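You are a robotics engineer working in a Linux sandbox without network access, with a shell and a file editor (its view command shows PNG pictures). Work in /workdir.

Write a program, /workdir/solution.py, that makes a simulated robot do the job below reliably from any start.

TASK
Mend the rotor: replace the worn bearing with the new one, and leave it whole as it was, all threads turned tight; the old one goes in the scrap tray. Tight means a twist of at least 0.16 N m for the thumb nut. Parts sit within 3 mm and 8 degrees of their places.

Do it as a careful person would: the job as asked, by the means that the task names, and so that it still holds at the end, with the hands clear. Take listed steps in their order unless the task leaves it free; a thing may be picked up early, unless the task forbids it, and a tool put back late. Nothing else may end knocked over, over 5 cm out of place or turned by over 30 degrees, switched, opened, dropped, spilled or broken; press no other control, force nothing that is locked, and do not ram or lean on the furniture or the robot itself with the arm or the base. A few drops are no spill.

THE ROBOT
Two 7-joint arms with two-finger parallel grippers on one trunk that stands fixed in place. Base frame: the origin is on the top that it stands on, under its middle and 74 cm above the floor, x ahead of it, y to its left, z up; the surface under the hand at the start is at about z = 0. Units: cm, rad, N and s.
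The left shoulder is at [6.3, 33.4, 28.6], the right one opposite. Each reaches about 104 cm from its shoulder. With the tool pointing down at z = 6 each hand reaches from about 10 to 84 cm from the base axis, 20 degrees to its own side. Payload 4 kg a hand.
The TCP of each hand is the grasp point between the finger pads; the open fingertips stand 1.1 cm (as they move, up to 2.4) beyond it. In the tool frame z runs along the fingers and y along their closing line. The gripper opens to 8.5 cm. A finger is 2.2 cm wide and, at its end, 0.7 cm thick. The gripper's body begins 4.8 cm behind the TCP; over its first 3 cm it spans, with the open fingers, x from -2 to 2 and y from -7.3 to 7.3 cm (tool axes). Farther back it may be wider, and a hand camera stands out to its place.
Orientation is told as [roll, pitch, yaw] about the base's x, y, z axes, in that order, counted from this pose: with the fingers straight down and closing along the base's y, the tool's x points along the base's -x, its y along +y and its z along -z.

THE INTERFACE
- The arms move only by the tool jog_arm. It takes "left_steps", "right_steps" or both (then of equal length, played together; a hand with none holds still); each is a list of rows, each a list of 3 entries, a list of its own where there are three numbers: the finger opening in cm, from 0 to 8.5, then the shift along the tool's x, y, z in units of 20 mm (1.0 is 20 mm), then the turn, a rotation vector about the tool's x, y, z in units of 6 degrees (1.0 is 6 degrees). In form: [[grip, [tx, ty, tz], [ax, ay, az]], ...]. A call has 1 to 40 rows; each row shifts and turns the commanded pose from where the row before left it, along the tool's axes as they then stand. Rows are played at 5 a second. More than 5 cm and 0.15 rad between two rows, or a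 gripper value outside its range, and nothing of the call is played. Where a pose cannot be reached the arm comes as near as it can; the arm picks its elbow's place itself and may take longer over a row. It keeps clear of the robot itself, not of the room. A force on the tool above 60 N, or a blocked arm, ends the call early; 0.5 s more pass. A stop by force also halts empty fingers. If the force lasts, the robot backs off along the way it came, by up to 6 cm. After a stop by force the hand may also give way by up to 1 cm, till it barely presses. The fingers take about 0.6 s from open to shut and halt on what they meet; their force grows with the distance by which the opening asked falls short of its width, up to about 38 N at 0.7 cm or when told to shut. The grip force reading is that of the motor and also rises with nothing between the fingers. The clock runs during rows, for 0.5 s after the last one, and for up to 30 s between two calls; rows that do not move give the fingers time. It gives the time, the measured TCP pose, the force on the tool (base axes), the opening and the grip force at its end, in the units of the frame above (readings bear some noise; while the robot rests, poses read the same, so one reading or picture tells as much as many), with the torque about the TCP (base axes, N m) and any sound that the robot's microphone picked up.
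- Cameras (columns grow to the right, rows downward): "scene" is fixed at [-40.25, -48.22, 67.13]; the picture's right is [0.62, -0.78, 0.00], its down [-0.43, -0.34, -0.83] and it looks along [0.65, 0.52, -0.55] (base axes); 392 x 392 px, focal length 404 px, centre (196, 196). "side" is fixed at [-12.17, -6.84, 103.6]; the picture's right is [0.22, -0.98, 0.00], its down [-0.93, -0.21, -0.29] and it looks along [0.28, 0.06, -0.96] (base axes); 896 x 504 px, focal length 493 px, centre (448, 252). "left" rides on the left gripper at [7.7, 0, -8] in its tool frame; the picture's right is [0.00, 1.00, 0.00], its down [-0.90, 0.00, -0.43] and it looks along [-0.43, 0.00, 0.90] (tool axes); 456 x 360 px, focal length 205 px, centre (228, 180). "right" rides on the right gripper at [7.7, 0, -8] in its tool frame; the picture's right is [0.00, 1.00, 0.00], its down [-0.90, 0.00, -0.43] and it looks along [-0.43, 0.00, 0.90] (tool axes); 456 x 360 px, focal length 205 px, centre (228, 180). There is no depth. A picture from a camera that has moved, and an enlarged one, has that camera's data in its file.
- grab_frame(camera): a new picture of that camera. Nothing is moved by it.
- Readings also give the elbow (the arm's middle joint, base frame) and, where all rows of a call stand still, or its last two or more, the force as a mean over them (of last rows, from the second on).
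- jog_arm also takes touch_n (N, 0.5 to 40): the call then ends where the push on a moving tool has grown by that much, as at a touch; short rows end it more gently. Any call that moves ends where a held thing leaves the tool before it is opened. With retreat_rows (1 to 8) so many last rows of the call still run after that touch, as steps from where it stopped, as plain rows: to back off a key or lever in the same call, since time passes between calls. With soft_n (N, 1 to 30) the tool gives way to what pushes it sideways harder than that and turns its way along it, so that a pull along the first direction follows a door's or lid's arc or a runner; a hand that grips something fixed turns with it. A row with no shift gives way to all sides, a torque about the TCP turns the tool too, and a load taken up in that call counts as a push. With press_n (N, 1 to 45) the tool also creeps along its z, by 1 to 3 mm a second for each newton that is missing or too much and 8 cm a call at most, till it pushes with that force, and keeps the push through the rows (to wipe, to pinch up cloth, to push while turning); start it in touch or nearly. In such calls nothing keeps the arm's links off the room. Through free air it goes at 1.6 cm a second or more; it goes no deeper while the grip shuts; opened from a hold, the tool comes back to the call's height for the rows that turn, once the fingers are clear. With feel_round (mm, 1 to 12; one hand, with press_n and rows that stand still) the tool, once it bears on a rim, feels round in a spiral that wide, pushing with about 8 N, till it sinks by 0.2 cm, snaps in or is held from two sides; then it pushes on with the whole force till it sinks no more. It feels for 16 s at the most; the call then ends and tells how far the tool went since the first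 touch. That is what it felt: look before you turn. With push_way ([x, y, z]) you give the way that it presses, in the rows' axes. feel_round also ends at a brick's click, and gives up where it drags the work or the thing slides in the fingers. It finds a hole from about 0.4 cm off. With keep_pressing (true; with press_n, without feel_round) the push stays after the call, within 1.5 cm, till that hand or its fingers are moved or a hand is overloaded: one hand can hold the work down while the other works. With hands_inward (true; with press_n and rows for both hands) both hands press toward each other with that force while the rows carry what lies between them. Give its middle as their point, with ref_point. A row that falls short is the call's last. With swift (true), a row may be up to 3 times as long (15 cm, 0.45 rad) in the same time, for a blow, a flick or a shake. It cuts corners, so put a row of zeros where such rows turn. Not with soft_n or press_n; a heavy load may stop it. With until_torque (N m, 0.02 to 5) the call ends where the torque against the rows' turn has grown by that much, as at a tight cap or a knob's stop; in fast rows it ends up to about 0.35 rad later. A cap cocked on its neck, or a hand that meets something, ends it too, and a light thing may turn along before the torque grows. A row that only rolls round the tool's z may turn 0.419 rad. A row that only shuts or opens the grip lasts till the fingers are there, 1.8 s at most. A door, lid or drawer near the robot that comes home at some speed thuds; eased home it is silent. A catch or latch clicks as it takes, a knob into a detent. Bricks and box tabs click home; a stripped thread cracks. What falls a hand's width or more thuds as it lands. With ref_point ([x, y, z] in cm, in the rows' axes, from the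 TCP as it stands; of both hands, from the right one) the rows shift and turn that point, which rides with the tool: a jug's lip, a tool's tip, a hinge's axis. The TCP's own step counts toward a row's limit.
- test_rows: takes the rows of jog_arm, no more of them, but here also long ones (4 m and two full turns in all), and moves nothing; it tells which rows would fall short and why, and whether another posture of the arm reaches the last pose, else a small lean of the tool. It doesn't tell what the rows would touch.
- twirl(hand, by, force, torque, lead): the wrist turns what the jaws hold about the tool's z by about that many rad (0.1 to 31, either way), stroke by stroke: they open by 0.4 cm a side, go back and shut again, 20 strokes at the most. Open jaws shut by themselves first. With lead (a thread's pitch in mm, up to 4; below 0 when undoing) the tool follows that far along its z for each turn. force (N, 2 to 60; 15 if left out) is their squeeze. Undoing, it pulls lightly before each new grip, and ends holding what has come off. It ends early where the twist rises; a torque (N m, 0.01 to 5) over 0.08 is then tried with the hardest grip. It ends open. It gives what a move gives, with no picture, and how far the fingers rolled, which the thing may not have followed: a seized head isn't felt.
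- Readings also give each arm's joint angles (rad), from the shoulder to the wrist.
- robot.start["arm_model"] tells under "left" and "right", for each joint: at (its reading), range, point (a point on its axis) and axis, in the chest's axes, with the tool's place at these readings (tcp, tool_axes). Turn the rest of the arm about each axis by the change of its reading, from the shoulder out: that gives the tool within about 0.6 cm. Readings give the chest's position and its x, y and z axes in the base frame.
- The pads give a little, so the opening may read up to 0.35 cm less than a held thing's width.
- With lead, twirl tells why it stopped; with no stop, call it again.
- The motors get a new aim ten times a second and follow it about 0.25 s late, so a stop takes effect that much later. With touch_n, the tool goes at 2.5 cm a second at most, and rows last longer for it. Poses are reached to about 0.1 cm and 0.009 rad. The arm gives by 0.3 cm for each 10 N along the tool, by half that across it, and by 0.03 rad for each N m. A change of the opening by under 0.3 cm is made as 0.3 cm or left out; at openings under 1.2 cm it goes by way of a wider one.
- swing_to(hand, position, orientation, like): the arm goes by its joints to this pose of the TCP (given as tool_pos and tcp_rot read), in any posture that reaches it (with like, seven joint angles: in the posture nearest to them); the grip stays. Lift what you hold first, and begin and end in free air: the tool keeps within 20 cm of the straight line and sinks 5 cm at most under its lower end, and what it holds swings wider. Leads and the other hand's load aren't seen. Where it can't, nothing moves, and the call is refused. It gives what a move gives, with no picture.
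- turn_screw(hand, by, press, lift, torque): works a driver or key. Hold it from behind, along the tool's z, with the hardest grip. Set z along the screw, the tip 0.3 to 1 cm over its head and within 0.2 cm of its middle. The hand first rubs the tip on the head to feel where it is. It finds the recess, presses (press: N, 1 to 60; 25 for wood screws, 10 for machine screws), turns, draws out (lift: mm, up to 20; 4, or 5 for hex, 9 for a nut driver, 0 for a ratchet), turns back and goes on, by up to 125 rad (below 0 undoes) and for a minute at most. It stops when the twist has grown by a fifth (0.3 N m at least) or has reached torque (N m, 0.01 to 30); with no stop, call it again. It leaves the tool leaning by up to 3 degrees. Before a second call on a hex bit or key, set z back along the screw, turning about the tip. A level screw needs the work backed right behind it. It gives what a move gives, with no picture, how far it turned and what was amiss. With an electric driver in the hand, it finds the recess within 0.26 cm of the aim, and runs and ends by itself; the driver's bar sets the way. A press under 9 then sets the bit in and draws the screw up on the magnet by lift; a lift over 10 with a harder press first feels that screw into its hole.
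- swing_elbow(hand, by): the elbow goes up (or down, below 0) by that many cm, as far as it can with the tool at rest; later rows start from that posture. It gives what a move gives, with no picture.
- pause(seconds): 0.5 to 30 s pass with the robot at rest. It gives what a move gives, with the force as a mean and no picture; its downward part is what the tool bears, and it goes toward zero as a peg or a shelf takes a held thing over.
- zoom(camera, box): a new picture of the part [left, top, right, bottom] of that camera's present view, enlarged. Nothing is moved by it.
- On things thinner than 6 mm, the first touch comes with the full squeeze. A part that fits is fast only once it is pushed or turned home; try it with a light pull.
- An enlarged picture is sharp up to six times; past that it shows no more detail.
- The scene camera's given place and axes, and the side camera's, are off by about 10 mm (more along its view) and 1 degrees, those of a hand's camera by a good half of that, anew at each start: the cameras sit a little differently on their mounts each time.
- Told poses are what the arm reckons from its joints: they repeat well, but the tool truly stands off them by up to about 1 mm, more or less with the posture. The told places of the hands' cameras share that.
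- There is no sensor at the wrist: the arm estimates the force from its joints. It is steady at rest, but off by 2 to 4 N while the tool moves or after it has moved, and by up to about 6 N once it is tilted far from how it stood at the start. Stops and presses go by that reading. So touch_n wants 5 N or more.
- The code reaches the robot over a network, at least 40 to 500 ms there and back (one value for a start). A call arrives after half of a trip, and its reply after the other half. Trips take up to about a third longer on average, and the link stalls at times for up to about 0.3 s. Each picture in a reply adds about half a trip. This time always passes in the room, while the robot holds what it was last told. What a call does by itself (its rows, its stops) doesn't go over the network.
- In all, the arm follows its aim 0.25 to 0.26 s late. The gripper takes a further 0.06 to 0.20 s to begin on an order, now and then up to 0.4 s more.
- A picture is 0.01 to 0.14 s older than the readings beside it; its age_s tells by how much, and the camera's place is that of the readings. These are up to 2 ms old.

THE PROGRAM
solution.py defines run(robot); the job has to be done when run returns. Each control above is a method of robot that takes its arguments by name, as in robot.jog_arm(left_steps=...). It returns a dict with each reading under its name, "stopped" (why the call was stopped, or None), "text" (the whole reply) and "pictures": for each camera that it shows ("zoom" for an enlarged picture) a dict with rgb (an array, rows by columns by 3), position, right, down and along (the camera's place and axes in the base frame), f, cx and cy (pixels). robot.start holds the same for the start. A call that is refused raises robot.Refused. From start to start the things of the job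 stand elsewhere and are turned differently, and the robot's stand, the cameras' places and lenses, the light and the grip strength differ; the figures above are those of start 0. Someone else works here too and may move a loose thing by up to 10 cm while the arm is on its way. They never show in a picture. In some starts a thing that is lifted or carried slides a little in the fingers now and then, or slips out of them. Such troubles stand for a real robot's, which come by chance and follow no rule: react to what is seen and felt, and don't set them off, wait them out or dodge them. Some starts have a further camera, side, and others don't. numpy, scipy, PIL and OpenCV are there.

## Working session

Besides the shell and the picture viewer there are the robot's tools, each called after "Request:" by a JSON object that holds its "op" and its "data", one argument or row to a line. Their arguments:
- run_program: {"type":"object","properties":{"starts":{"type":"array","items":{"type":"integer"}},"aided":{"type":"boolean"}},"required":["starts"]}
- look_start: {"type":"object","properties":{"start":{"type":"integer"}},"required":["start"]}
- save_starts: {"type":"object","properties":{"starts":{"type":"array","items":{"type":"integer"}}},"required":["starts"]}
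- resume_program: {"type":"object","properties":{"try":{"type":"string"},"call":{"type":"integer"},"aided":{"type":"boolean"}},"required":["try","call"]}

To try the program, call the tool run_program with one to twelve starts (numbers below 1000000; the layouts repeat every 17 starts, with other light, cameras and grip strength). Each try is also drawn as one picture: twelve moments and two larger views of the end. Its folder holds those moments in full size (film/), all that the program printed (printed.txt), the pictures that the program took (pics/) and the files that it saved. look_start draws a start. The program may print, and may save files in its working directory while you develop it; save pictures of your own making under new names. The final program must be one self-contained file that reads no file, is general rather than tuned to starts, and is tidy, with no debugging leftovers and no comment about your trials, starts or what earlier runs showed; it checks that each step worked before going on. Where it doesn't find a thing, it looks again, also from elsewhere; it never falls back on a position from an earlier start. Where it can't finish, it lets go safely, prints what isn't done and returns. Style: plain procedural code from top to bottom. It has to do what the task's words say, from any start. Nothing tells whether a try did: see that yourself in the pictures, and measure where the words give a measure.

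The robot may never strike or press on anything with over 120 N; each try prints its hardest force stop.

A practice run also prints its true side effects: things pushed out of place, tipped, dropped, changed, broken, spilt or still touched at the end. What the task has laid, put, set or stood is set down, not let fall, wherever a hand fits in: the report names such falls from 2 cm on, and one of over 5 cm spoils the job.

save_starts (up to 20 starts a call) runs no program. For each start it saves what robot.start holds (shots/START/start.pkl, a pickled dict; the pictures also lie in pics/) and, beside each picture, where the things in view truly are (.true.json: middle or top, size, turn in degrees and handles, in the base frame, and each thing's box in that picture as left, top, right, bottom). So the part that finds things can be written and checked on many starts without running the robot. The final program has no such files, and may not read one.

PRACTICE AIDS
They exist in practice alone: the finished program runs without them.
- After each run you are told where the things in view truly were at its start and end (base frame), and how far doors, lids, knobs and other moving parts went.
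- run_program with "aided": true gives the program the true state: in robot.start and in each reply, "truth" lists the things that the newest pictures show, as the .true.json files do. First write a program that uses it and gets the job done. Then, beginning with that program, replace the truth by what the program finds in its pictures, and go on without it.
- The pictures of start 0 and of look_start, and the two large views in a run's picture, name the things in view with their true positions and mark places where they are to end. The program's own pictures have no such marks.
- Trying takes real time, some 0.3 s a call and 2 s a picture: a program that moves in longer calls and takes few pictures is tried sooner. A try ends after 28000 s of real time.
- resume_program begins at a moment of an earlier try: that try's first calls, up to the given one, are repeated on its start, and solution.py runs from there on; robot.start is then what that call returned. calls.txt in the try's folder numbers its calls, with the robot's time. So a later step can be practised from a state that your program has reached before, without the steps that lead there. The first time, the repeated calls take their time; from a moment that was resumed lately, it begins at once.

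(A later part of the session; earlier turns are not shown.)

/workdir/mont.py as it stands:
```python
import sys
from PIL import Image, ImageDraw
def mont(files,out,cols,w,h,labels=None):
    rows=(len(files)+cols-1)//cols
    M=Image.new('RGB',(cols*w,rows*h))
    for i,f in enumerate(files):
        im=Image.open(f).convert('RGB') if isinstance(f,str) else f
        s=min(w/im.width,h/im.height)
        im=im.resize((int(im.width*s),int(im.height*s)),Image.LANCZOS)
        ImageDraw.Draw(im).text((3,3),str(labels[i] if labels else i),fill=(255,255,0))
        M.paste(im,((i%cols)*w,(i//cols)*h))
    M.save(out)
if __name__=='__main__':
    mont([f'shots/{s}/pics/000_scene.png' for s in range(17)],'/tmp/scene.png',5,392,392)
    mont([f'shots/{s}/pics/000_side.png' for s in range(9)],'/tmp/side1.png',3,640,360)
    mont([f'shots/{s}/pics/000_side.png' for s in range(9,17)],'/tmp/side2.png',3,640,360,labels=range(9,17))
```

```bash
cd /workdir; cat src/d_job.py
```

```text
# ---------------------------------------------------------------- finding things and planning

def best_spots(job, views, name):
    spots = [(doubt + (0 if job.spindle is None else np.linalg.norm(place - job.spindle) / 60), place)
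             for view in views for doubt, place in colour_spots(job, view, name)]
    return [place for doubt, place in sorted(spots, key=lambda spot: spot[0]) if doubt < 1.9]


def search_views(job, middle):
    """Pictures from the fixed cameras, then from the hand at one point after another round the middle."""
    for camera in job.fixed_cameras:
        yield grab(job, camera)
    for aside in [np.zeros(3)] + [20 * heading(yaw) for yaw in (0, 60, 120, -60, -120)]:
        view = look_down(job, middle + aside, 34)
        if view:
            yield view


def find_rotor(job, views):
    spots = best_spots(job, views, NUT)
    if not spots:
        shift(job, max(38 - job.pos[2], 0) * UP)
        spots = next(filter(None, (best_spots(job, [view], NUT) for view in search_views(job, 20 * heading(0)))), None)
    if not spots:
        raise Stuck("the rotor's nut is nowhere to be seen")
    job.spindle = at_height(spots[0], 0)


def hand_cost(job, hand):
    """How badly a hand gets at the spindle and at the things on the table."""
    trial = supposing(job, hand=hand)
    sites = [(2, name, job.spindle + PARTS[name].top * UP) for name in (NUT, WASH, WORN)]
    sites += [(1, NEW, guesses[0]) for guesses in job.first_guesses.values() if guesses]
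    total = np.linalg.norm(job.spindle - job.bases[hand]) / 100
    for weight, name, face in sites:
        costs = np.min([hold.dislike + site_costs(trial, hold, face, ALL_YAWS, [ROTOR]) for hold in HOLDS[name]], 0)
        total += weight * (min(costs.min(), 20) + np.minimum(costs, 10).mean())
    return total


def fit_camera(job, sightings):
    """Fit the spindle's place and the way the hand's camera sits to the pixels at which the nut was seen."""
    def misses(x):
        job.mount_fault[job.hand] = x[:6]
        nut = np.append(x[6:], SPINDLE_TOP)
        seen = [(project(job, view, nut) - pixel) / view.f * np.linalg.norm(nut - view.origin) / 0.04
                for view, pixel in sightings]
        return np.concatenate(seen + [x[:3] / 0.6, x[3:6] / 0.01])

    fit = optimize.least_squares(misses, np.r_[np.zeros(6), job.spindle[:2]], loss="soft_l1", f_scale=2)
    job.mount_fault[job.hand], job.spindle = fit.x[:6], np.append(fit.x[6:], 0)


def sight_nut(job, sightings, search):
    face = at_height(job.spindle, SPINDLE_TOP)
    view = close_up(job, face, search + 2)
    face = find_face(job, view, NUT, face, search)
    if face is not None:
        sightings.append((view, project(job, view, face)))
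        fit_camera(job, sightings)


def survey(job):
    """Look at the rotor from all round, first from high up, then from close by."""
    facing = azimuth(job.spindle - job.bases[job.hand])
    side = np.sign(reading(job, "joint angles")[6] * job.senses[job.hand]) or 1
    sectors = [facing + side * middle + np.array([0, -15, 15]) for middle in (120, 0, -120)]
    sightings = []
    job.opening = 6.0
    shift(job, max(36 - job.pos[2], 0) * UP)
    for yaws in sectors:
        view = look_down(job, job.spindle, 36, yaws, back=0)
        if view is None:
            continue
        job.overviews.append(view)
        spots = best_spots(job, [view], NUT)
        if spots and not sightings:
            job.spindle = at_height(spots[0], 0)
        sight_nut(job, sightings, 1.5)
    if not sightings:
        raise Stuck("the nut isn't where it seemed to be")
    update_map(job)
    for yaws, along in zip(sectors[::-1], (4, -4, 0)):
        for hold in HOLDS[NUT]:
            face = at_height(job.spindle, SPINDLE_TOP)
            yaw = approach(job, hold, face + 3 * UP, np.r_[yaws, yaws[0] - 30, yaws[0] + 30], [ROTOR], 0)
            if yaw is not None:
                sight_nut(job, sightings, 1.0)
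                if approach(job, hold, face + 0.4 * UP - along * heading(yaw), yaw, [ROTOR], 0) is not None:
                    sight_nut(job, sightings, 1.0)
                break
    if len(sightings) < 4:
        raise Stuck("the nut can't be seen from enough sides")
    for name in STACK + [WORN]:
        face = at_height(job.spindle, PARTS[name].top)
        yaw = arm_yaw(job, job.overviews, name, face) if PARTS[name].reach else 0
        job.places[name], job.seats[name] = SimpleNamespace(face=face, yaw=yaw), SimpleNamespace(face=face, yaw=yaw)
    job.seats[NEW] = job.seats[WORN]


def recognise(job, view, name, guess, search, yaw):
    """The place of a thing that lies within so many cm of the guess in a picture of the hand's camera, or None."""
    if name == TRAY:
        return tray_outline(job, view, guess)
    face = find_face(job, view, name, at_height(guess, PARTS[name].height), search)
    if face is None:
        return None
    return SimpleNamespace(face=face, yaw=arm_yaw(job, [view], name, face, yaw) if PARTS[name].reach else 0)


def locate(job, name, guesses, yaw=0):
    """Find a thing on the table: over each guess first, then wherever any camera shows it.

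    The ends of a spray arm look alike; it is taken to point about as it last did.
    """
    def over(guess):
        for back in (12, 16) if job.held else (3, 9):
            view = look_down(job, guess, back=back, yaws=yaw_and_tilt(job.axes)[0] + ALL_YAWS[(back in (9, 16)) * 4:])
            place = view and recognise(job, view, name, guess, 13, yaw)
            if view and not job.held:
                job.overviews.append(view)
            if place:
                job.places[name] = place
                return True
        return False

    job.places.pop(name, None)
    if any(over(guess) for guess in guesses[:2]):
        return
    for view in search_views(job, guesses[0] if guesses else job.spindle):
        if name == TRAY or PARTS[name].colour:
            guesses = best_spots(job, [view], name)
        else:
            place = view.camera == job.hand and recognise(job, view, name, job.pos, 22, yaw)
            guesses = [place.face] if place else []
        if any(over(guess) for guess in guesses[:1]):
            return
    raise Stuck(f"the {name} is nowhere to be seen")


def yaws_for(hold, place):
    return np.array([place.yaw + hold.skew]) if PARTS[hold.name].reach else ALL_YAWS


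def tray_place(job):
    return SimpleNamespace(face=at_height(job.places[TRAY].face, TRAY_FLOOR + PARTS[WORN].height), yaw=0)


def hold_cost(job, hold, place, skip):
    return hold.dislike + site_costs(job, hold, place.face, yaws_for(hold, place), skip).min()


def choose_hold(job, name, place, skip):
    """The best way to hold a part at that place, with a strong liking for the way that is in use."""
    liked = job.held or job.holds.get(name)
    for hold in sorted(HOLDS[name], key=lambda hold: hold_cost(job, hold, place, skip) - DETOUR * (hold is liked)):
        if approach(job, hold, place.face, yaws_for(hold, place), skip) is not None:
            return hold
    raise Stuck(f"the hand can't get at the {name}")


def choose_strokes(job):
    """The way to hold the nut and the range of yaws through which the hand can turn it."""
    face, best = job.seats[NUT].face, (0, None)
    for hold in HOLDS[NUT]:
        yaws = azimuth(job.spindle - job.bases[job.hand]) + np.arange(-180, 181, 10)
        costs = site_costs(job, hold, face, yaws, [ROTOR])
        runs, count = ndimage.label(costs < 6)
        if not count:
            continue
        run = yaws[runs == np.bincount(runs[runs > 0]).argmax()]
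        run = run[max(len(run) - 23, 0) // 2:][:23]
        middle = approach(job, hold, face, run[len(run) // 4:len(run) - len(run) // 4:2], [ROTOR])
        if middle is None:
            continue
        pos, axes = hold_pose(hold, face, middle)
        route = find_route(job, at_height(pos, TRAVEL_HEIGHT), axes)[::-4][::-1] + [(pos, axes)]
        ends = []
        for end in (run[0], run[-1]):
            while abs(end - middle) > 5 and not in_reach(
                    job, route + [hold_pose(hold, face, yaw) for yaw in np.linspace(middle, end, 12)]):
                end -= 10 * np.sign(end - middle)
            ends.append(end)
        merit = ends[1] - ends[0] - 15 * hold.dislike
        if merit > best[0]:
            best = merit, (hold, ends)
        if merit >= 150:
            break
    if not best[1]:
        raise Stuck("the hand has no room to turn the nut")
    job.holds[NUT], job.stroke = best[1]


def feel_table(job, point):
    """Touch down with the shut fingers to learn whether the table reaches as far as the point."""
    place = SimpleNamespace(face=at_height(point, PARTS[RING].height))
    job.opening = 0
    for hold in HOLDS[RING][:2]:
        if hold_cost(job, hold, place, STACK) < 6 and approach(job, hold, place.face, ALL_YAWS, STACK, 2.0) is not None:
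            found = lower(job, hold_pose(hold, place.face, 0)[0][2] + 0.03) > -0.35
            rise(job)
            return found
    return False


def rate_spots(job, name, holds):
    """Places and yaws for a part on bare table, and how bad each is for the room around it and for these holds."""
    part, spheres, later = PARTS[name], part_spheres(name, 0), supposing(job, reserved=job.spots)
    faces = level_grid(at_height(job.spindle, part.height), 40, 2).reshape(-1, 3)
    faces = faces[map_value(job, job.bare_room, faces) > part.radius + 1]
    yaws = ALL_YAWS if part.reach else np.zeros(1)
    faces, yaws = np.repeat(faces, len(yaws), 0), np.tile(yaws, len(faces))
    outline = faces[:, None] + heading(yaws)[:, None] * spheres[:, :1]
    room = np.minimum(gaps(later, outline, [name], from_above=True), map_value(job, job.bare_room, outline) + 1.5)
    room = (room - spheres[:, 3]).min(1)
    faces, yaws, room = faces[room > 2.2], yaws[room > 2.2], room[room > 2.2]
    costs = np.maximum(5 - room, 0) ** 2 / 3 + np.linalg.norm(faces - job.spindle, axis=1) / 12
    for hold in holds:
        skews = [hold.skew] if part.reach else ALL_YAWS[::3]
        costs += np.min([site_costs(later, hold, faces, yaws + skew, [name], loaded=True) for skew in skews], 0)
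    return faces, yaws, costs


def can_bring(job, hold, spot):
    return approach(supposing(job, held=hold), hold, spot.face, yaws_for(hold, spot), [hold.name]) is not None


def choose_spot(job, name):
    """Set aside a piece of table for a part. Where the table's edge isn't known, an empty hand feels for it."""
    holds = [hold for hold in HOLDS[name] if hold is job.holds[name] or hold is job.held]
    faces, yaws, costs = rate_spots(job, name, holds)
    for _ in range(30):
        outside, outward = beyond_table(job, faces)
        outside += PARTS[name].radius + 0.5
        totals = costs + np.where(outside > 0, UNFIT if job.held else 1 + outside / 6, 0)
        for edge, direction in job.edges:
            totals += UNFIT * (outside > 0) * ((faces - edge) @ direction > 0)
        if not len(totals) or totals.min() >= UNFIT:
            break
        best = totals.argmin()
        spot, direction = SimpleNamespace(face=faces[best], yaw=yaws[best]), np.append(outward[best], 0)
        point = spot.face + direction * (PARTS[name].radius + 4.5)
        if not job.held:
            approach(job, holds[0], job.seats[name].face, yaws_for(holds[0], job.seats[name]), [ROTOR], 99)
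        if not all(can_bring(job, hold, spot) for hold in holds):
            costs[(np.linalg.norm(faces - spot.face, axis=1) < 5) & (abs(wrapped(yaws - spot.yaw)) < 40)] = UNFIT
        elif outside[best] <= 0:
            job.spots[name] = spot
            return
        elif feel_table(job, point):
            job.table += list(point - 2 * direction + heading(ALL_YAWS[::6]))
        else:
            job.edges.append((spot.face - direction, direction))
    raise Stuck(f"there is no room to lay down the {name}")


def plan(job):
    for name in (NEW, TRAY):
        locate(job, name, best_spots(job, job.overviews, name) or job.first_guesses[name])
    update_map(job)
    feet = [(np.zeros(3), 5), (job.spindle, 4), (job.places[NEW].face, 2), (job.places[TRAY].face, 3.5)]
    for middle, radius in feet + [(base, 4.5) for base in job.bases.values()]:
        job.table += list(middle + radius * heading(ALL_YAWS[::3]))
    for name in (WASH, RINSE, RING, SPACER, WORN, NEW):
        job.holds[name] = choose_hold(job, name, job.seats[name], [ROTOR])
    for name in (WASH, RINSE):
        hold, seat = job.holds[name], job.seats[name]
        yaws = seat.yaw + np.array([0, -3, 3])  # an arm that touches the robot goes back on a little clear of it
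        seat.yaw = yaws[(site_costs(job, hold, seat.face, yaws + hold.skew, [ROTOR], loaded=True) >= UNFIT).argmin()]
    choose_strokes(job)
    for name in (WASH, RINSE, NUT, RING, SPACER):
        choose_spot(job, name)


# ---------------------------------------------------------------- handling the parts

def grip(job, hold):
    """Shut the fingers; tells whether they have the part between them."""
    set_fingers(job, 0)
    if abs(reading(job, "width") - hold.width) < 0.4:
        job.held = hold
    else:
        set_fingers(job, hold.width + FINGER_GAP)
    return bool(job.held)


def let_go(job):
    """Open the fingers where the part rests, and note its place."""
    hold, job.held = job.held, None
    job.places[hold.name] = SimpleNamespace(face=job.pos + job.axes @ hold.offset,
                                            yaw=yaw_and_tilt(job.axes)[0] - hold.skew)
    set_fingers(job, hold.width + FINGER_GAP)
    read_pose(job)


def take(job, name):
    """Pick a part up from where it is, on the spindle or on the table."""
    part = PARTS[name]
    for _ in range(5):
        place = job.places[name]
        mounted = on_spindle(job, place)
        if mounted and name == NUT:
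            return undo_nut(job)
        skip = [ROTOR if mounted else name]
        hold = choose_hold(job, name, place, skip)
        job.opening = hold.width + FINGER_GAP
        yaw = approach(job, hold, place.face, yaws_for(hold, place), skip, 3.2)
        if yaw is None:
            break
        face = place.face
        if not mounted:
            face = find_face(job, close_up(job, face, part.radius + 1.5), name, at_height(face, part.height), 1.5)
        if face is not None:
            if part.reach:
                yaw = arm_yaw(job, [grab(job)], name, face, place.yaw, 12) + hold.skew
            pos, axes = hold_pose(hold, face, yaw)
            move(job, [(pos + 2.6 * UP, axes)])
            if (move(job, [(pos, axes)], step=0.5, touch_n=9) or job.pos[2] < pos[2] + 0.4) and grip(job, hold):
                del job.places[name]
                move(job, [(at_height(job.pos, TRAVEL_HEIGHT), job.axes)], step=1.5 if mounted else 3.0)
                return
        rise(job)
        if not mounted:
            locate(job, name, [place.face], place.yaw)
    raise Stuck(f"the {name} can't be gripped")


def set_down(job, place, skip):
    """Set the held part down at a place; tells whether it came to rest there."""
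    hold = job.held
    yaw = approach(job, hold, place.face, yaws_for(hold, place), skip, 3.3)
    if yaw is None or not -0.5 < lower(job, hold_pose(hold, place.face, yaw)[0][2]) < PARTS[hold.name].bite:
        return False
    let_go(job)
    rise(job)
    return True


def lay_aside(job):
    """Lay the held part on the table, where it can be taken in the way that is needed next."""
    name = job.held.name
    if job.held is not job.holds[name]:
        job.spots.pop(name, None)
    for _ in range(4):
        if name not in job.spots:
            choose_spot(job, name)
        if set_down(job, job.spots[name], [name]):
            return True
        taken = job.spots.pop(name).face
        grid = level_grid(job.spindle, MAP_HALF, MAP_STEP)
        job.bare_room = np.minimum(job.bare_room, np.maximum(np.linalg.norm(grid - taken, axis=-1) - 6, 0))
    raise Stuck(f"the {name} can't be laid down")


def scrap(job):
    """Lay the held bearing in the tray; tells whether it is seen to lie there."""
    locate(job, TRAY, [job.places[TRAY].face])
    job.holds[WORN] = choose_hold(job, WORN, tray_place(job), [])
    if job.held is not job.holds[WORN] or not set_down(job, tray_place(job), []):
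        return False
    laid = job.places[WORN].face
    locate(job, TRAY, [laid])
    tray = job.places[TRAY]
    face = find_face(job, job.overviews[-1], WORN, tray_place(job).face, 5)
    if face is not None and (abs((face - tray.face) @ heading(tray.yaw + np.array([0, 90])).T) < TRAY_HALF - 1.5).all():
        return True
    locate(job, WORN, [laid])
    return False


def centre_over_spindle(job, yaws):
    """Bring the held part over the spindle by sight; tells whether it still sits in the fingers as it should."""
    hold = job.held
    if hold is not job.holds[hold.name] or approach(job, hold, job.seats[hold.name].face, yaws, [ROTOR], 99) is None:
        return False
    expected = job.pos + job.axes @ hold.offset
    face = find_face(job, close_up(job, expected, PARTS[hold.name].radius + 1), hold.name, expected, 1.0)
    if face is None or np.linalg.norm(face - expected) > 0.3:
        return False
    return shift(job, at_height(job.spindle, SPINDLE_TOP + PARTS[hold.name].height + 0.8) - face, step=2.0)


def slide_on(job, face, slack):
    """Slide the held part down the spindle, feeling round if it is held up; tells whether its top got to face."""
    height = hold_pose(job.held, face, 0)[0][2]
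    if lower(job, height) > slack:
        shift(job, 0, press_n=8, feel_round=3, push_way=(-UP @ job.axes).tolist())
        read_pose(job)
        lower(job, height)
    return -0.5 < job.pos[2] - height < slack


def mount(job):
    """Put the held part on its seat; tells whether it got there."""
    name, seat = job.held.name, job.seats[job.held.name]
    job.holds[name] = choose_hold(job, name, seat, [ROTOR])
    if not centre_over_spindle(job, yaws_for(job.held, seat)) or not slide_on(job, seat.face, 0.6):
        return False
    let_go(job)
    rise(job)
    return True


def find_again(job):
    """Look for the part that has slipped from the fingers."""
    name, yaw = job.held.name, yaw_and_tilt(job.axes)[0] - job.held.skew
    print(f"The {name} has slipped from the fingers.")
    seat, below = job.seats[name], at_height(job.pos + job.axes @ job.held.offset, 0)
    job.held, job.opening = None, 6.0
    rise(job)
    view = look_down(job, job.spindle) if np.linalg.norm(below - job.spindle) < 7 else None
    if view and find_face(job, view, name, seat.face, 0.4) is not None:
        yaw = arm_yaw(job, [view], name, seat.face, yaw) if PARTS[name].reach else 0
        job.places[name] = SimpleNamespace(face=seat.face, yaw=yaw)
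    else:
        locate(job, name, [below], yaw)


def carry(job, name, deliver):
    """Take a part and deliver it. After a slip it is looked for, after a miss laid down, and then taken anew."""
    for _ in range(6):
        try:
            take(job, name)
            if deliver(job):
                return
            if job.held:
                lay_aside(job)
        except Slipped:
            find_again(job)
    raise Stuck(f"the {name} didn't get to its place")


# ---------------------------------------------------------------- the nut

def turn_hand(job, face, start, end, **guards):
    """Turn the hand about the spindle between two yaws; a held nut follows its thread. Tells the yaw reached."""
    hold = job.holds[NUT]
    lead = PITCH / 360 if job.held else 0
    yaws = np.linspace(start, end, int(abs(end - start) / (8 if hold.tilt else 14)) + 2)
    poses = [hold_pose(hold, face + UP * lead * (yaw - start), yaw) for yaw in yaws]
    if not move(job, poses, turn=0.145 if hold.tilt else 0.4, **guards):
        end = (start + end) / 2 + wrapped(yaw_and_tilt(job.axes)[0] - (start + end) / 2)
    face += UP * lead * (end - start)
    return end


def nut_is_free(job):
    """Pull lightly at the held nut."""
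    pos, before = job.pos, reading(job, "contact_force")[2]
    shift(job, 0.35 * UP, still=2)
    free = reading(job, "contact_force")[2] > min(before, 0) - 5
    free = free and shift(job, 0.8 * UP, step=0.3, touch_n=10)
    if not free:
        move(job, [(pos, job.axes)])
    return free


def undo_nut(job):
    """Turn the nut off stroke by stroke and keep hold of it."""
    hold, (first, last) = job.holds[NUT], job.stroke
    face = job.seats[NUT].face + UP * PITCH * job.nut_turns
    job.opening = hold.width + FINGER_GAP
    if approach(job, hold, face, (first + last) / 2, [ROTOR], 2.0) is None:
        raise Stuck("the hand can't get at the nut")
    turn_hand(job, face + 2 * UP, (first + last) / 2, first)
    move(job, [hold_pose(hold, face, first)], step=0.5, touch_n=9)
    while job.nut_turns < 10:
        if not grip(job, hold):
            raise Stuck("the nut can't be gripped")
        yaw = turn_hand(job, face, first, last)
        job.nut_turns += (yaw - first) / 360
        if nut_is_free(job):
            del job.places[NUT]
            return
        let_go(job)
        turn_hand(job, face, yaw, first)
    raise Stuck("the nut doesn't come off")


def start_nut(job):
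    """Set the held nut on the spindle and turn it until the thread has caught; tells whether it has."""
    hold, (first, last) = job.held, job.stroke
    if not centre_over_spindle(job, last):
        return False
    for _ in range(1 + int(720 / (last - first))):
        if not slide_on(job, job.seats[NUT].face + UP * PITCH * job.nut_turns, 0.35):
            return False
        shift(job, -0.2 * UP)
        yaw = turn_hand(job, job.pos + job.axes @ hold.offset, last, first, until_torque=0.5)
        shift(job, 0.2 * UP)
        if not nut_is_free(job):
            let_go(job)
            return True
        turn_hand(job, job.pos + job.axes @ hold.offset, yaw, last)
    return False


def tighten_nut(job):
    """Run the nut down and nip it up until it is felt to bear a firm twist."""
    hold, (first, last) = job.holds[NUT], job.stroke
    face = at_height(job.spindle, job.places[NUT].face[2])
    yaw = (first + last) / 2 + wrapped(yaw_and_tilt(job.axes)[0] - (first + last) / 2)
    turns, nips, firm = 0, 0, 0
    while turns < job.nut_turns + 2:
        if yaw < first + 8:
            yaw = turn_hand(job, face, yaw, last)
        if not grip(job, hold):
            raise Stuck("the nut can't be gripped")
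        goal = yaw - 8 if nips else first
        guards = {} if nips else {"until_torque": float(np.clip(reading(job, "grasp_force") / 100, 0.22, 0.35))}
        reached = turn_hand(job, face, yaw, goal, still=2, **guards)
        face[2] = max(face[2], SPINDLE_TOP)
        turns, yaw, twist = turns + (yaw - reached) / 360, reached, reading(job, "moment")[2]
        let_go(job)
        twist -= reading(job, "moment")[2]
        firm += twist > 0.22
        if firm >= 2:
            return
        if twist > 0.15 or reached != goal:
            nips = 5
        elif nips:
            nips -= 1
            firm *= nips > 0
    raise Stuck("the nut isn't felt to be tight")


def check_rotor(job):
    """Look whether the nut is down where it was and both arms point as they did."""
    face = job.seats[NUT].face
    view = look_down(job, job.spindle, 24, back=-4)
    if view:
        seen = find_face(job, close_up(job, face, 3), NUT, face, 1.0)
        if seen is None or np.linalg.norm(seen - face) > 0.2:
            raise Stuck("the nut isn't seen down on its seat")
        for name in (RINSE, WASH):
            seat = job.seats[name]
            if abs(arm_yaw(job, [view], name, seat.face, seat.yaw, 20) - seat.yaw) > 7:
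                raise Stuck(f"the {name} doesn't point as it did")


# ---------------------------------------------------------------- the job

def new_job(robot):
    start = robot.start
    job = SimpleNamespace(robot=robot, reply=start, hand="right", held=None, spindle=None, bases={}, senses={}, lenses={},
                          white={}, mount_fault={}, overviews=[], big_room=None, bare_room=None, table=[], edges=[],
                          parked={}, places={}, seats={}, spots={}, reserved={}, holds={}, stroke=None, nut_turns=0.0,
                          fixed_cameras=[name for name in ("scene", "side") if name in start["pictures"]])
    for hand in ("left", "right"):
        use_hand(job, hand)
        model, lens = start["arm_model"][hand], make_view(job, start["pictures"][hand], hand)
        job.bases[hand] = at_height(np.add(model["point"][0], start["chest position"]), 0)
        job.senses[hand] = np.sign(model["axis"][0][2])
        lens.origin, lens.axes = job.axes.T @ (lens.origin - job.pos), job.axes.T @ lens.axes
        job.lenses[hand] = lens
    return job


def get_ready(job):
    views = [make_view(job, picture, camera) for camera, picture in job.robot.start["pictures"].items()]
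    find_rotor(job, views)
    job.first_guesses = {name: best_spots(job, views, name) for name in (NEW, TRAY)}
    for hand in sorted(job.bases, key=lambda hand: hand_cost(job, hand)):
        change_hands(job, hand)
        try:
            survey(job)
            return plan(job)
        except Stuck as trouble:
            print(f"With the {hand} hand {trouble}.")
            job.spots.clear()
            job.holds.clear()
    raise Stuck("neither hand can do the job")


def give_up(job):
    """Lay down what is in the hand, if there is room for it, and draw the hand back."""
    try:
        if job.held:
            lay_aside(job)
    except Slipped:
        job.held = None
    except Stuck:
        print(f"The {job.held.name} stays in the hand.")
    rise(job)


def run(robot):
    job = new_job(robot)
    steps = [("find the things and plan", get_ready)]
    steps += [(f"take off the {name}", carry, name, lay_aside) for name in STACK]
    steps += [(f"put the {WORN} in the {TRAY}", carry, WORN, scrap)]
    steps += [(f"fit the {name}", carry, name, mount) for name in [NEW] + STACK[:0:-1]]
    steps += [("start the thumb nut", carry, NUT, start_nut), ("tighten the thumb nut", tighten_nut),
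              ("check the rotor", check_rotor)]
    for index, (_, action, *details) in enumerate(steps):
        try:
            action(job, *details)
        except (Stuck, Slipped, robot.Refused) as trouble:
            print(f"Stopped: {str(trouble) or 'a part has slipped'}.")
            print("Not done:", "; ".join(step[0] for step in steps[index:]) + ".")
            give_up(job)
            return
    print("The rotor is mended and the worn bearing lies in the scrap tray.")
```

```bash
cd /workdir; cat dev/tail.py; cat dev/ed.py; cat dev/lg.sh; cat dev/show.py; ls dev; ls runs | tail -30
```

```text
# ======== DEV ONLY ========
import time as _t, pickle as _pk, traceback as _tb
np.set_printoptions(precision=2, suppress=True, linewidth=200)
_S = SimpleNamespace(depth=0, truth={}, t0=_t.time(), n=0, job=None, clock=0)
_F = open('log.txt', 'w')
def _log(*a): print(f'{_S.clock:6.1f} #{_S.n:<4d}' + '  ' * _S.depth, *a, flush=True, file=_F)
def _short(v):
    if isinstance(v, SimpleNamespace):
        if hasattr(v, 'rgb'): return f'<view {v.camera}>'
        if hasattr(v, 'skew'): return f'<hold {v.name} t{v.tilt} a{v.along} s{v.skew}>'
        if hasattr(v, 'face'): return f'<place {v.face} {v.yaw:.1f}>'
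    if isinstance(v, np.ndarray) and v.size > 6: return f'<{v.shape}>'
    if isinstance(v, list) and v and isinstance(v[0], tuple): return f'[{len(v)}]'
    if isinstance(v, list): return '[' + ','.join(_short(x) for x in v[:3]) + ']'
    if isinstance(v, tuple): return '(' + ','.join(_short(x) for x in v[:3]) + ')'
    if isinstance(v, float): return f'{v:.2f}'
    if callable(v): return v.__name__
    return str(v)
def _true(name):
    t = _S.truth.get(name)
    return '' if not t else f"TRUE {t.get('centre', t.get('top'))} yaw {t['yaw']} tilt {t.get('tilt')}"
def _wrap(name, enter=False, extra=None):
    f = globals()[name]
    def g(job, *a, **k):
        _S.job = job
        txt = name + '(' + ', '.join(_short(x) for x in a) + ''.join(f', {x}={_short(y)}' for x, y in k.items()) + ')'
        if enter: _log(txt)
        _S.depth += 1
        try: r = f(job, *a, **k)
        finally: _S.depth -= 1
        if not enter or extra or r is not None: _log(('  end ' + name if enter else txt), '->', _short(r), extra(job, r, *a) if extra else '')
        return r
    g.__name__ = name; globals()[name] = g
def _state(job, *a):
    return f"p={reading(job,'tool_pos')} F={reading(job,'contact_force')} M={reading(job,'moment')} w={reading(job,'width')} g={reading(job,'grasp_force')} " + (_true(job.held.name) if job.held else '')
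def _fit(j, s):
    nut = at_height(j.spindle, SPINDLE_TOP)
    return f'S={j.spindle[:2]} ' + ' '.join(str(np.round(100 * (back_project(j, v, p, SPINDLE_TOP) - nut)[:2]).astype(int)) for v, p in s) if len(s) > 7 else ''
def _dump(job, *a):
    d = {k: v for k, v in vars(job).items() if k not in ('robot', 'reply')}
    d['reply'] = {k: v for k, v in job.reply.items() if k != 'pictures'}; d['truth'] = _S.truth
    _pk.dump(d, open('job.pkl', 'wb')); return ''
for _n in 'carry take locate find_again undo_nut start_nut tighten_nut check_rotor stand_aside scrap lay_aside mount'.split(): _wrap(_n, True)
_wrap('survey', True, lambda j, r: f"S={j.spindle} {_true(NUT)} fault={j.mount_fault[j.hand]*[1,1,1,100,100,100]} rinse {j.seats[RINSE].yaw} {_true(RINSE)} wash {j.seats[WASH].yaw} {_true(WASH)}" + _dump(j))
_wrap('update_map', False, _dump); _wrap('slide_on', True); _wrap('centre_over_spindle', False, _state); _wrap('plan', True, _dump)
_wrap('hand_cost'); _wrap('change_hands', True); _wrap('choose_hold'); _wrap('fit_camera', False, lambda j, r, s: _fit(j, s)); _wrap('feel_table'); _wrap('nut_is_free', False, _state)
_wrap('choose_strokes', False, lambda j, r: f'{_short(j.holds[NUT])} {np.array(j.stroke)}')
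_wrap('choose_spot', False, lambda j, r, n: _short(j.spots[n]))
_wrap('find_face', False, lambda j, r, v, n, *a: _true(n)); _wrap('arm_yaw', False, lambda j, r, v, n, *a: _true(n))
_wrap('tray_outline', False, lambda j, r, *a: _true(TRAY))
_wrap('lower', False, _state); _wrap('grip', False, _state); _wrap('turn_hand', False, lambda j, r, *a: _state(j) if j.held else '')
_wrap('let_go', False, lambda j, r: f"Mz={reading(j,'moment')[2]} " + ' '.join(f'{n}: {_true(n)}' for n, p in list(j.places.items())[-1:]))
_wrap('approach', False, lambda j, r, *a: f"q={reading(j,'joint angles')}")
class _Robot:
    def __init__(s, robot): s._r = robot; s.start = robot.start; s.Refused = robot.Refused; s._note(robot.start)
    def _note(s, r):
        _S.clock = r.get('clock', _S.clock)
        for t in r.get('truth', []) or []: _S.truth[t['name']] = t
    def __getattr__(s, name):
        def call(**k):
            try: r = getattr(s._r, name)(**k)
            except s.Refused as e: _log('   REFUSED', name, str(e)[:200]); raise
            _S.n += 1; s._note(r)
            ex = [l[:170] for l in r['text'].split('\n') if l and not l.startswith(('left_', 'right_', 'chest', 'clock', 'right joints', 'left joints', 'truth'))]
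            if name == 'test_rows':
                if 'every row is in reach' not in r['text']: _log('   test:', r['text'][r['text'].find('('):][:110].replace('\n', ' '))
            elif name == 'swing_to':
                j = _S.job; h = j.hand
                _log('   elbow', j.reply[h + '_elbow'], '->', r[h + '_elbow'], 'dp', np.subtract(r[h + '_tool_pos'], j.pos), 'dt', round(r['clock'] - j.reply['clock'], 1), np.array(j.reply[h + '_joint angles']), np.array(r[h + '_joint angles']), ex[:1])
            elif name in ('jog_arm', 'swing_to'):
                ex = [l for l in ex if 'as much as was asked' not in l and not l.startswith(('hardest press', 'stops so far'))]
                if ex: _log('   !!', name, ex)
            return r
        return call
_run = run
def run(robot):
    try: _run(_Robot(robot))
    except Exception: print(_tb.format_exc())
    _log('END real', round(_t.time() - _S.t0), 'cpu', round(_t.process_time()))
    for n in list(PARTS) + [TRAY]: _log(n, _true(n))
def sub(path, old, new, count=1):
    s=open(path).read()
    assert s.count(old)>=1, (path, old)
    assert count!=1 or s.count(old)==1, ('multi', old)
    open(path,'w').write(s.replace(old,new))
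def func(path, name, new):
    s=open(path).read()
    i=s.index(f'def {name}('); j=s.find('\n\n\n',i)
    if j<0: j=len(s)-1
    open(path,'w').write(s[:i]+new.strip('\n')+s[j:])
A,B,C,D=[f'/workdir/src/{n}.py' for n in ('a_head','b_see','c_plan','d_job')]
T='/workdir/dev/tail.py'
#!/bin/bash
# lg.sh RUN from to width
f=/workdir/runs/$1/log.txt
awk -v a=${2:-0} -v b=${3:-99999} '$1+0>=a && $1+0<=b' $f | sed -e 's/  \+/ /g; s/\[ /[/g; s/<hold /</g; s/TRUE/T/g; s/thumb nut/nut/g; s/rinse arm/rinse/g; s/wash arm/wash/g; s/slide ring/ring/g; s/ bearing//g; s/<view [a-z]*>, //; s/<(24,)>/all/; s/ tilt 0//; s/\. \]/]/g; s/the commanded pose is now the measured one//; s/-> None //' | cut -c1-${4:-190}
import sys,glob; sys.path.insert(0,'/workdir')
from mont import mont
d=sys.argv[1]; lo=int(sys.argv[2]) if len(sys.argv)>2 else 1; hi=int(sys.argv[3]) if len(sys.argv)>3 else 9999
cols=int(sys.argv[4]) if len(sys.argv)>4 else 3
w=int(sys.argv[5]) if len(sys.argv)>5 else 600
f=[x for x in sorted(glob.glob(glob.glob(f'/workdir/runs/{d}*')[0]+'/pics/*.png')) if lo<=int(x.split('/')[-1].split('_')[0])<=hi]
print(len(f))
mont(f,'/tmp/a.png',cols,w,int(w*360/456),labels=[x.split('/')[-1] for x in f])
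__pycache__
ds008.py
ed.py
lg.sh
lib0.py
mk.sh
mock.py
ov.py
probe008.py
show.py
showmap.py
src_013
stop_plan.py
t1.py
t2.py
t3.py
tail.py
012_start12
012_start16
012_start3
012_start6
012_start9
013_start0
013_start12
013_start13
013_start16
013_start3
013_start6
014_start0
014_start1
014_start12
014_start13
014_start16
014_start2
014_start3
014_start4
014_start5
014_start6
014_start7
014_start9
mock_start0
mock_start12
mock_start13
mock_start16
mock_start3
mock_start6
mock_start9
```

```bash
cd /workdir; dev/lg.sh 014_start3 600 800 220 | head -150
```

```text
 605.8 #398 elbow [4.21, 23.11, 69.4] -> [1.0, 27.99, 70.12] dp [-0.03 -0.03 -0.06] dt 3.4 [1.83 0.25 -0.87 2.25 -2.59 -1.23 0.37] [2.43 0.17 -0.15 2.27 -2.7 -1.13 0.53] []
 607.0 #399 approach(<wash t-30 a3.8 s0>, [2.36 13.06 2.72], [-14.93], [wash], 3.20) -> -14.93 q=[2.55 0.57 -0.02 2.42 -2.46 -0.65 0.18]
 607.0 #400 find_face(wash, [2.36 13.06 2.6 ], 1.50) -> [2.34 12.97 2.6 ] T [2.5, 13.0, 1.3] yaw -16.0
 607.0 #401 arm_yaw([<view left>], wash, [2.34 12.97 2.6 ], -14.93, 12) -> -15.43 T [2.5, 13.0, 1.3] yaw -16.0
 612.0 #404 grip(<wash t-30 a3.8 s0>) -> True p=[-2.06 14.2 3.01] F=[-1.1 0.3 -2] M=[-0.01 -0.3 -0.16] w=3.32 g=33.7 T [2.5, 13.0, 1.3] yaw -15.0
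 614.0 #405 mount()
 614.0 #406 approach(<wash t-30 a3.8 s0>, [10.49 -24.9 7.3 ], [-45.], [rotor]) -> -45.00 q=[2.41 0.16 -0.17 2.27 -2.7 -1.12 0.55]
 614.0 #406 choose_hold(wash, <place [10.49 -24.9 7.3 ] -45.0>, [rotor]) -> <wash t-30 a3.8 s0> 
 620.2 #410 approach(<wash t-30 a3.8 s0>, [10.49 -24.9 7.3 ], [-45.], [rotor], 99) -> -45.00 q=[1.85 0.49 0.1 1.74 -2.54 -0.7 1.73]
 620.2 #411 find_face(wash, [10.65 -24.77 18.98], 1.00) T [10.6, -24.8, 16.7] yaw -45.0 tilt 18
 620.2 #411 centre_over_spindle([-45.]) -> False p=[7.49 -21.62 19.42] F=[-0.8 0.6 -5.7] M=[0.03 -0.07 -0.14] w=3.32 g=33.5 T [10.6, -24.8, 16.7] yaw -45.0 tilt 18
 620.2 #411 end mount -> False 
 620.2 #411 lay_aside()
 626.1 #415 approach(<wash t-30 a3.8 s0>, [2.49 13.1 2.6 ], [345.], [wash], 3.30) -> 345.00 q=[2.55 0.57 -0.02 2.42 -2.45 -0.64 0.18]
 630.1 #417 lower(3.02) -> 0.04 p=[-2.02 14.11 3.06] F=[-0.7 -0.9 -3.3] M=[0.38 -0.24 -0.02] w=3.32 g=34.1 T [2.6, 12.9, 1.3] yaw -15.0
 631.1 #418 let_go() Mz=-0.14 wash: T [2.6, 12.9, 1.3] yaw -15.0
 633.0 #419 end lay_aside -> True 
 633.0 #419 take(wash)
 633.0 #420 approach(<wash t-30 a3.8 s0>, [2.29 12.94 2.62], [-15.19], [wash]) -> -15.19 q=[2.42 0.16 -0.17 2.27 -2.7 -1.13 0.55]
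 633.0 #420 choose_hold(wash, <place [2.29 12.94 2.62] -15.2>, [wash]) -> <wash t-30 a3.8 s0> 
 635.4 #423 approach(<wash t-30 a3.8 s0>, [2.29 12.94 2.62], [-15.19], [wash], 3.20) -> -15.19 q=[2.53 0.57 -0.05 2.42 -2.44 -0.65 0.15]
 635.4 #424 find_face(wash, [2.29 12.94 2.6 ], 1.50) -> [2.43 12.83 2.6 ] T [2.6, 12.9, 1.3] yaw -15.0
 635.4 #425 arm_yaw([<view left>], wash, [2.43 12.83 2.6 ], -15.19, 12) -> -15.19 T [2.6, 12.9, 1.3] yaw -15.0
 640.1 #428 grip(<wash t-30 a3.8 s0>) -> True p=[-1.9 13.92 3.13] F=[0. 0.3 -1.4] M=[0. -0.18 -0.23] w=3.28 g=33.2 T [2.6, 12.7, 1.3] yaw -15.0
 642.1 #429 mount()
 642.1 #430 approach(<wash t-30 a3.8 s0>, [10.49 -24.9 7.3 ], [-45.], [rotor]) -> -45.00 q=[2.38 0.16 -0.19 2.27 -2.69 -1.13 0.55]
 642.1 #430 choose_hold(wash, <place [10.49 -24.9 7.3 ] -45.0>, [rotor]) -> <wash t-30 a3.8 s0> 
 647.1 #434 approach(<wash t-30 a3.8 s0>, [10.49 -24.9 7.3 ], [-45.], [rotor], 99) -> -45.00 q=[1.83 0.49 0.07 1.74 -2.51 -0.71 1.71]
 647.1 #435 find_face(wash, [10.54 -24.95 19.13], 1.00) T [10.5, -24.9, 16.8] yaw -45.0 tilt 17
 647.1 #435 centre_over_spindle([-45.]) -> False p=[7.38 -21.8 19.56] F=[-0.6 0.5 -5.1] M=[0.08 -0.1 -0.08] w=3.28 g=33.3 T [10.5, -24.9, 16.8] yaw -45.0 tilt 17
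 647.1 #435 end mount -> False 
 647.1 #435 lay_aside()
 652.3 #439 approach(<wash t-30 a3.8 s0>, [2.49 13.1 2.6 ], [345.], [wash], 3.30) -> 345.00 q=[2.53 0.57 -0.05 2.43 -2.43 -0.65 0.15]
 656.0 #441 lower(3.02) -> 0.17 p=[-1.84 14.29 3.19] F=[-1.5 -0.7 -2.8] M=[0.19 -0.31 -0.13] w=3.28 g=34.0 T [2.6, 13.1, 1.3] yaw -15.0
 657.2 #442 let_go() Mz=-0.14 wash: T [2.6, 13.1, 1.3] yaw -15.0
 659.1 #443 end lay_aside -> True 
 659.1 #443 take(wash)
 659.1 #444 approach(<wash t-30 a3.8 s0>, [2.47 13.14 2.75], [-14.99], [wash]) -> -14.99 q=[2.39 0.16 -0.2 2.27 -2.7 -1.13 0.54]
 659.1 #444 choose_hold(wash, <place [2.47 13.14 2.75] -15.0>, [wash]) -> <wash t-30 a3.8 s0> 
 661.6 #447 approach(<wash t-30 a3.8 s0>, [2.47 13.14 2.75], [-14.99], [wash], 3.20) -> -14.99 q=[2.52 0.57 -0.07 2.42 -2.42 -0.67 0.13]
 661.6 #448 find_face(wash, [2.47 13.14 2.6 ], 1.50) -> [2.45 13.07 2.6 ] T [2.6, 13.1, 1.3] yaw -15.0
 661.6 #449 arm_yaw([<view left>], wash, [2.45 13.07 2.6 ], -14.99, 12) -> -14.99 T [2.6, 13.1, 1.3] yaw -15.0
 666.3 #452 grip(<wash t-30 a3.8 s0>) -> True p=[-1.87 14.21 3.09] F=[-1.2 -0.4 -0.8] M=[0.22 -0.28 -0.04] w=3.32 g=33.8 T [2.6, 13.0, 1.3] yaw -15.0
 668.1 #453 mount()
 668.1 #454 approach(<wash t-30 a3.8 s0>, [10.49 -24.9 7.3 ], [-45.], [rotor]) -> -45.00 q=[2.37 0.15 -0.21 2.27 -2.69 -1.13 0.54]
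 668.1 #454 choose_hold(wash, <place [10.49 -24.9 7.3 ] -45.0>, [rotor]) -> <wash t-30 a3.8 s0> 
 672.9 #458 approach(<wash t-30 a3.8 s0>, [10.49 -24.9 7.3 ], [-45.], [rotor], 99) -> -45.00 q=[1.82 0.49 0.06 1.74 -2.5 -0.71 1.7 ]
 672.9 #459 find_face(wash, [10.45 -24.86 19.13], 1.00) T [10.3, -24.7, 16.7] yaw -45.0 tilt 22
 672.9 #459 centre_over_spindle([-45.]) -> False p=[7.29 -21.7 19.56] F=[-0.6 0.9 -5] M=[0.07 -0.08 -0.11] w=3.32 g=33.5 T [10.3, -24.7, 16.7] yaw -45.0 tilt 22
 672.9 #459 end mount -> False 
 672.9 #459 lay_aside()
 678.1 #463 approach(<wash t-30 a3.8 s0>, [2.49 13.1 2.6 ], [345.], [wash], 3.30) -> 345.00 q=[2.51 0.56 -0.07 2.44 -2.42 -0.66 0.14]
 681.8 #465 lower(3.02) -> 0.07 p=[-1.77 14.29 3.09] F=[0.7 -0.5 -2.5] M=[0.26 -0.06 -0.16] w=3.32 g=33.6 T [2.7, 13.1, 1.3] yaw -15.0
 683.0 #466 let_go() Mz=-0.2 wash: T [2.7, 13.1, 1.3] yaw -15.0
 684.9 #467 end lay_aside -> True 
 684.9 #467 take(wash)
 684.9 #468 approach(<wash t-30 a3.8 s0>, [2.54 13.13 2.66], [-15.1], [wash]) -> -15.10 q=[2.37 0.16 -0.22 2.27 -2.69 -1.13 0.53]
 684.9 #468 choose_hold(wash, <place [2.54 13.13 2.66] -15.1>, [wash]) -> <wash t-30 a3.8 s0> 
 687.4 #471 approach(<wash t-30 a3.8 s0>, [2.54 13.13 2.66], [-15.1], [wash], 3.20) -> -15.10 q=[2.49 0.57 -0.09 2.43 -2.4 -0.66 0.12]
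 687.4 #472 find_face(wash, [2.54 13.13 2.6 ], 1.50) -> [2.49 13.08 2.6 ] T [2.7, 13.1, 1.3] yaw -15.0
 687.4 #473 arm_yaw([<view left>], wash, [2.49 13.08 2.6 ], -15.10, 12) -> -15.10 T [2.7, 13.1, 1.3] yaw -15.0
 691.8 #476 grip(<wash t-30 a3.8 s0>) -> True p=[-1.84 14.22 3.05] F=[-1.5 0.1 -1.5] M=[0.05 -0.38 -0.02] w=3.32 g=33.7 T [2.7, 13.0, 1.3] yaw -15.0
 693.7 #477 mount()
 693.7 #478 approach(<wash t-30 a3.8 s0>, [10.49 -24.9 7.3 ], [-45.], [rotor]) -> -45.00 q=[2.34 0.16 -0.25 2.27 -2.69 -1.13 0.53]
 693.7 #478 choose_hold(wash, <place [10.49 -24.9 7.3 ] -45.0>, [rotor]) -> <wash t-30 a3.8 s0> 
 700.0 #482 approach(<wash t-30 a3.8 s0>, [10.49 -24.9 7.3 ], [-45.], [rotor], 99) -> -45.00 q=[1.8 0.5 0.03 1.73 -2.48 -0.73 1.68]
 700.0 #483 find_face(wash, [10.4 -24.94 19.06], 1.00) T [10.5, -25.0, 17.4] yaw -45.0 tilt 6
 700.0 #483 centre_over_spindle([-45.]) -> False p=[7.25 -21.77 19.49] F=[-1.2 -0.8 -4] M=[0.37 -0.11 0.08] w=3.32 g=33.4 T [10.5, -25.0, 17.4] yaw -45.0 tilt 6
 700.0 #483 end mount -> False 
 700.0 #483 lay_aside()
 705.9 #487 approach(<wash t-30 a3.8 s0>, [2.49 13.1 2.6 ], [345.], [wash], 3.30) -> 345.00 q=[2.49 0.57 -0.1 2.43 -2.41 -0.67 0.13]
 709.8 #489 lower(3.02) -> 0.06 p=[-1.98 14.12 3.08] F=[-1.2 0.6 -2.9] M=[0.04 -0.38 -0.12] w=3.32 g=33.8 T [2.5, 12.9, 1.3] yaw -15.0
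 710.8 #490 let_go() Mz=-0.13 wash: T [2.5, 12.9, 1.3] yaw -15.0
 712.7 #491 end lay_aside -> True 
 712.7 #491 take(wash)
 712.7 #492 approach(<wash t-30 a3.8 s0>, [2.33 12.97 2.64], [-14.93], [wash]) -> -14.93 q=[2.35 0.17 -0.24 2.27 -2.69 -1.13 0.53]
 712.7 #492 choose_hold(wash, <place [2.33 12.97 2.64] -14.9>, [wash]) -> <wash t-30 a3.8 s0> 
 715.3 #495 approach(<wash t-30 a3.8 s0>, [2.33 12.97 2.64], [-14.93], [wash], 3.20) -> -14.93 q=[2.48 0.57 -0.12 2.42 -2.4 -0.68 0.1 ]
 715.3 #496 find_face(wash, [2.33 12.97 2.6 ], 1.50) -> [2.36 12.88 2.6 ] T [2.5, 12.9, 1.3] yaw -15.0
 715.3 #497 arm_yaw([<view left>], wash, [2.36 12.88 2.6 ], -14.93, 12) -> -14.93 T [2.5, 12.9, 1.3] yaw -15.0
 719.8 #500 grip(<wash t-30 a3.8 s0>) -> True p=[-1.93 13.98 3.05] F=[-2.3 0.2 -0.3] M=[0.12 -0.44 -0.04] w=3.32 g=34.2 T [2.5, 12.8, 1.3] yaw -14.0
 721.6 #501 mount()
 721.6 #502 approach(<wash t-30 a3.8 s0>, [10.49 -24.9 7.3 ], [-45.], [rotor]) -> -45.00 q=[2.32 0.17 -0.26 2.26 -2.69 -1.13 0.54]
 721.6 #502 choose_hold(wash, <place [10.49 -24.9 7.3 ] -45.0>, [rotor]) -> <wash t-30 a3.8 s0> 
 727.1 #506 approach(<wash t-30 a3.8 s0>, [10.49 -24.9 7.3 ], [-45.], [rotor], 99) -> -45.00 q=[1.79 0.5 0.01 1.74 -2.47 -0.73 1.68]
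 727.1 #507 find_face(wash, [10.6 -24.87 18.97], 1.00) T [10.7, -24.9, 17.5] yaw -44.0 tilt 2
 727.1 #507 centre_over_spindle([-45.]) -> False p=[7.44 -21.72 19.41] F=[-1.4 1.8 -4.4] M=[-0.13 -0.15 -0.11] w=3.32 g=33.7 T [10.7, -24.9, 17.5] yaw -44.0 tilt 2
 727.1 #507 end mount -> False 
 727.1 #507 lay_aside()
 733.1 #511 approach(<wash t-30 a3.8 s0>, [2.49 13.1 2.6 ], [345.], [wash], 3.30) -> 345.00 q=[2.47 0.57 -0.13 2.43 -2.39 -0.68 0.1 ]
 736.9 #513 lower(3.02) -> 0.05 p=[-1.87 14.13 3.07] F=[-0.6 -0.5 -4.6] M=[0.11 -0.34 -0.15] w=3.32 g=33.7 T [2.6, 13.0, 1.3] yaw -15.0
 738.7 #514 let_go() Mz=-0.13 wash: T [2.6, 13.0, 1.3] yaw -15.0
 740.5 #515 end lay_aside -> True 
 740.5 #515 take(wash)
 740.5 #516 approach(<wash t-30 a3.8 s0>, [2.45 12.98 2.66], [-14.9], [wash]) -> -14.90 q=[2.31 0.17 -0.28 2.27 -2.68 -1.14 0.52]
 740.5 #516 choose_hold(wash, <place [2.45 12.98 2.66] -14.9>, [wash]) -> <wash t-30 a3.8 s0> 
 743.0 #519 approach(<wash t-30 a3.8 s0>, [2.45 12.98 2.66], [-14.9], [wash], 3.20) -> -14.90 q=[2.45 0.58 -0.15 2.42 -2.38 -0.69 0.08]
 743.0 #520 find_face(wash, [2.45 12.98 2.6 ], 1.50) -> [2.43 12.94 2.6 ] T [2.6, 13.0, 1.3] yaw -15.0
 743.0 #521 arm_yaw([<view left>], wash, [2.43 12.94 2.6 ], -14.90, 12) -> -14.90 T [2.6, 13.0, 1.3] yaw -15.0
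 748.0 #524 grip(<wash t-30 a3.8 s0>) -> True p=[-1.88 14.02 3.03] F=[-1.4 0.2 -1.2] M=[0.07 -0.34 -0.22] w=3.32 g=33.5 T [2.6, 12.9, 1.3] yaw -14.0
 750.0 #525 mount()
 750.0 #526 approach(<wash t-30 a3.8 s0>, [10.49 -24.9 7.3 ], [-45.], [rotor]) -> -45.00 q=[2.28 0.17 -0.31 2.26 -2.68 -1.14 0.53]
 750.0 #526 choose_hold(wash, <place [10.49 -24.9 7.3 ] -45.0>, [rotor]) -> <wash t-30 a3.8 s0> 
 755.8 #530 approach(<wash t-30 a3.8 s0>, [10.49 -24.9 7.3 ], [-45.], [rotor], 99) -> -45.00 q=[1.77 0.5 -0.02 1.73 -2.46 -0.74 1.67]
 755.8 #531 find_face(wash, [10.52 -24.96 18.96], 1.00) T [10.6, -25.0, 17.5] yaw -44.0 tilt 2
 755.8 #531 centre_over_spindle([-45.]) -> False p=[7.37 -21.8 19.4 ] F=[-1.4 1. -4.6] M=[0.07 -0.16 -0.17] w=3.32 g=34.0 T [10.6, -25.0, 17.5] yaw -44.0 tilt 2
 755.8 #531 end mount -> False 
 755.8 #531 lay_aside()
 761.7 #535 approach(<wash t-30 a3.8 s0>, [2.49 13.1 2.6 ], [345.], [wash], 3.30) -> 345.00 q=[2.44 0.57 -0.16 2.42 -2.37 -0.69 0.08]
 765.6 #537 lower(3.02) -> 0.07 p=[-1.95 14.11 3.09] F=[-0.2 -0.3 -4.3] M=[0.2 -0.18 -0.13] w=3.32 g=33.5 T [2.5, 13.0, 1.3] yaw -15.0
 766.8 #538 let_go() Mz=-0.03 wash: T [2.5, 12.9, 1.3] yaw -15.0
 768.9 #539 end lay_aside -> True 
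 768.9 #539 END real 2210 cpu 14
 768.9 #539 nut T [18.4, 1.1, 0.9] yaw 165.0
 768.9 #539 rinse T [26.4, -28.9, 1.3] yaw 89.0
 768.9 #539 ring T [38.4, -40.9, 0.4] yaw 0.0
 768.9 #539 spacer T [34.4, -24.9, 1.0] yaw 30.0
 768.9 #539 wash T [2.5, 12.9, 1.3] yaw -15.0
 768.9 #539 worn T [16.8, -10.1, 1.0] yaw 0.0
 768.9 #539 new T [10.5, -24.8, 4.1] yaw -107.0
 768.9 #539 scrap tray T [16.9, -10.1, 1.3] yaw 177.0
```

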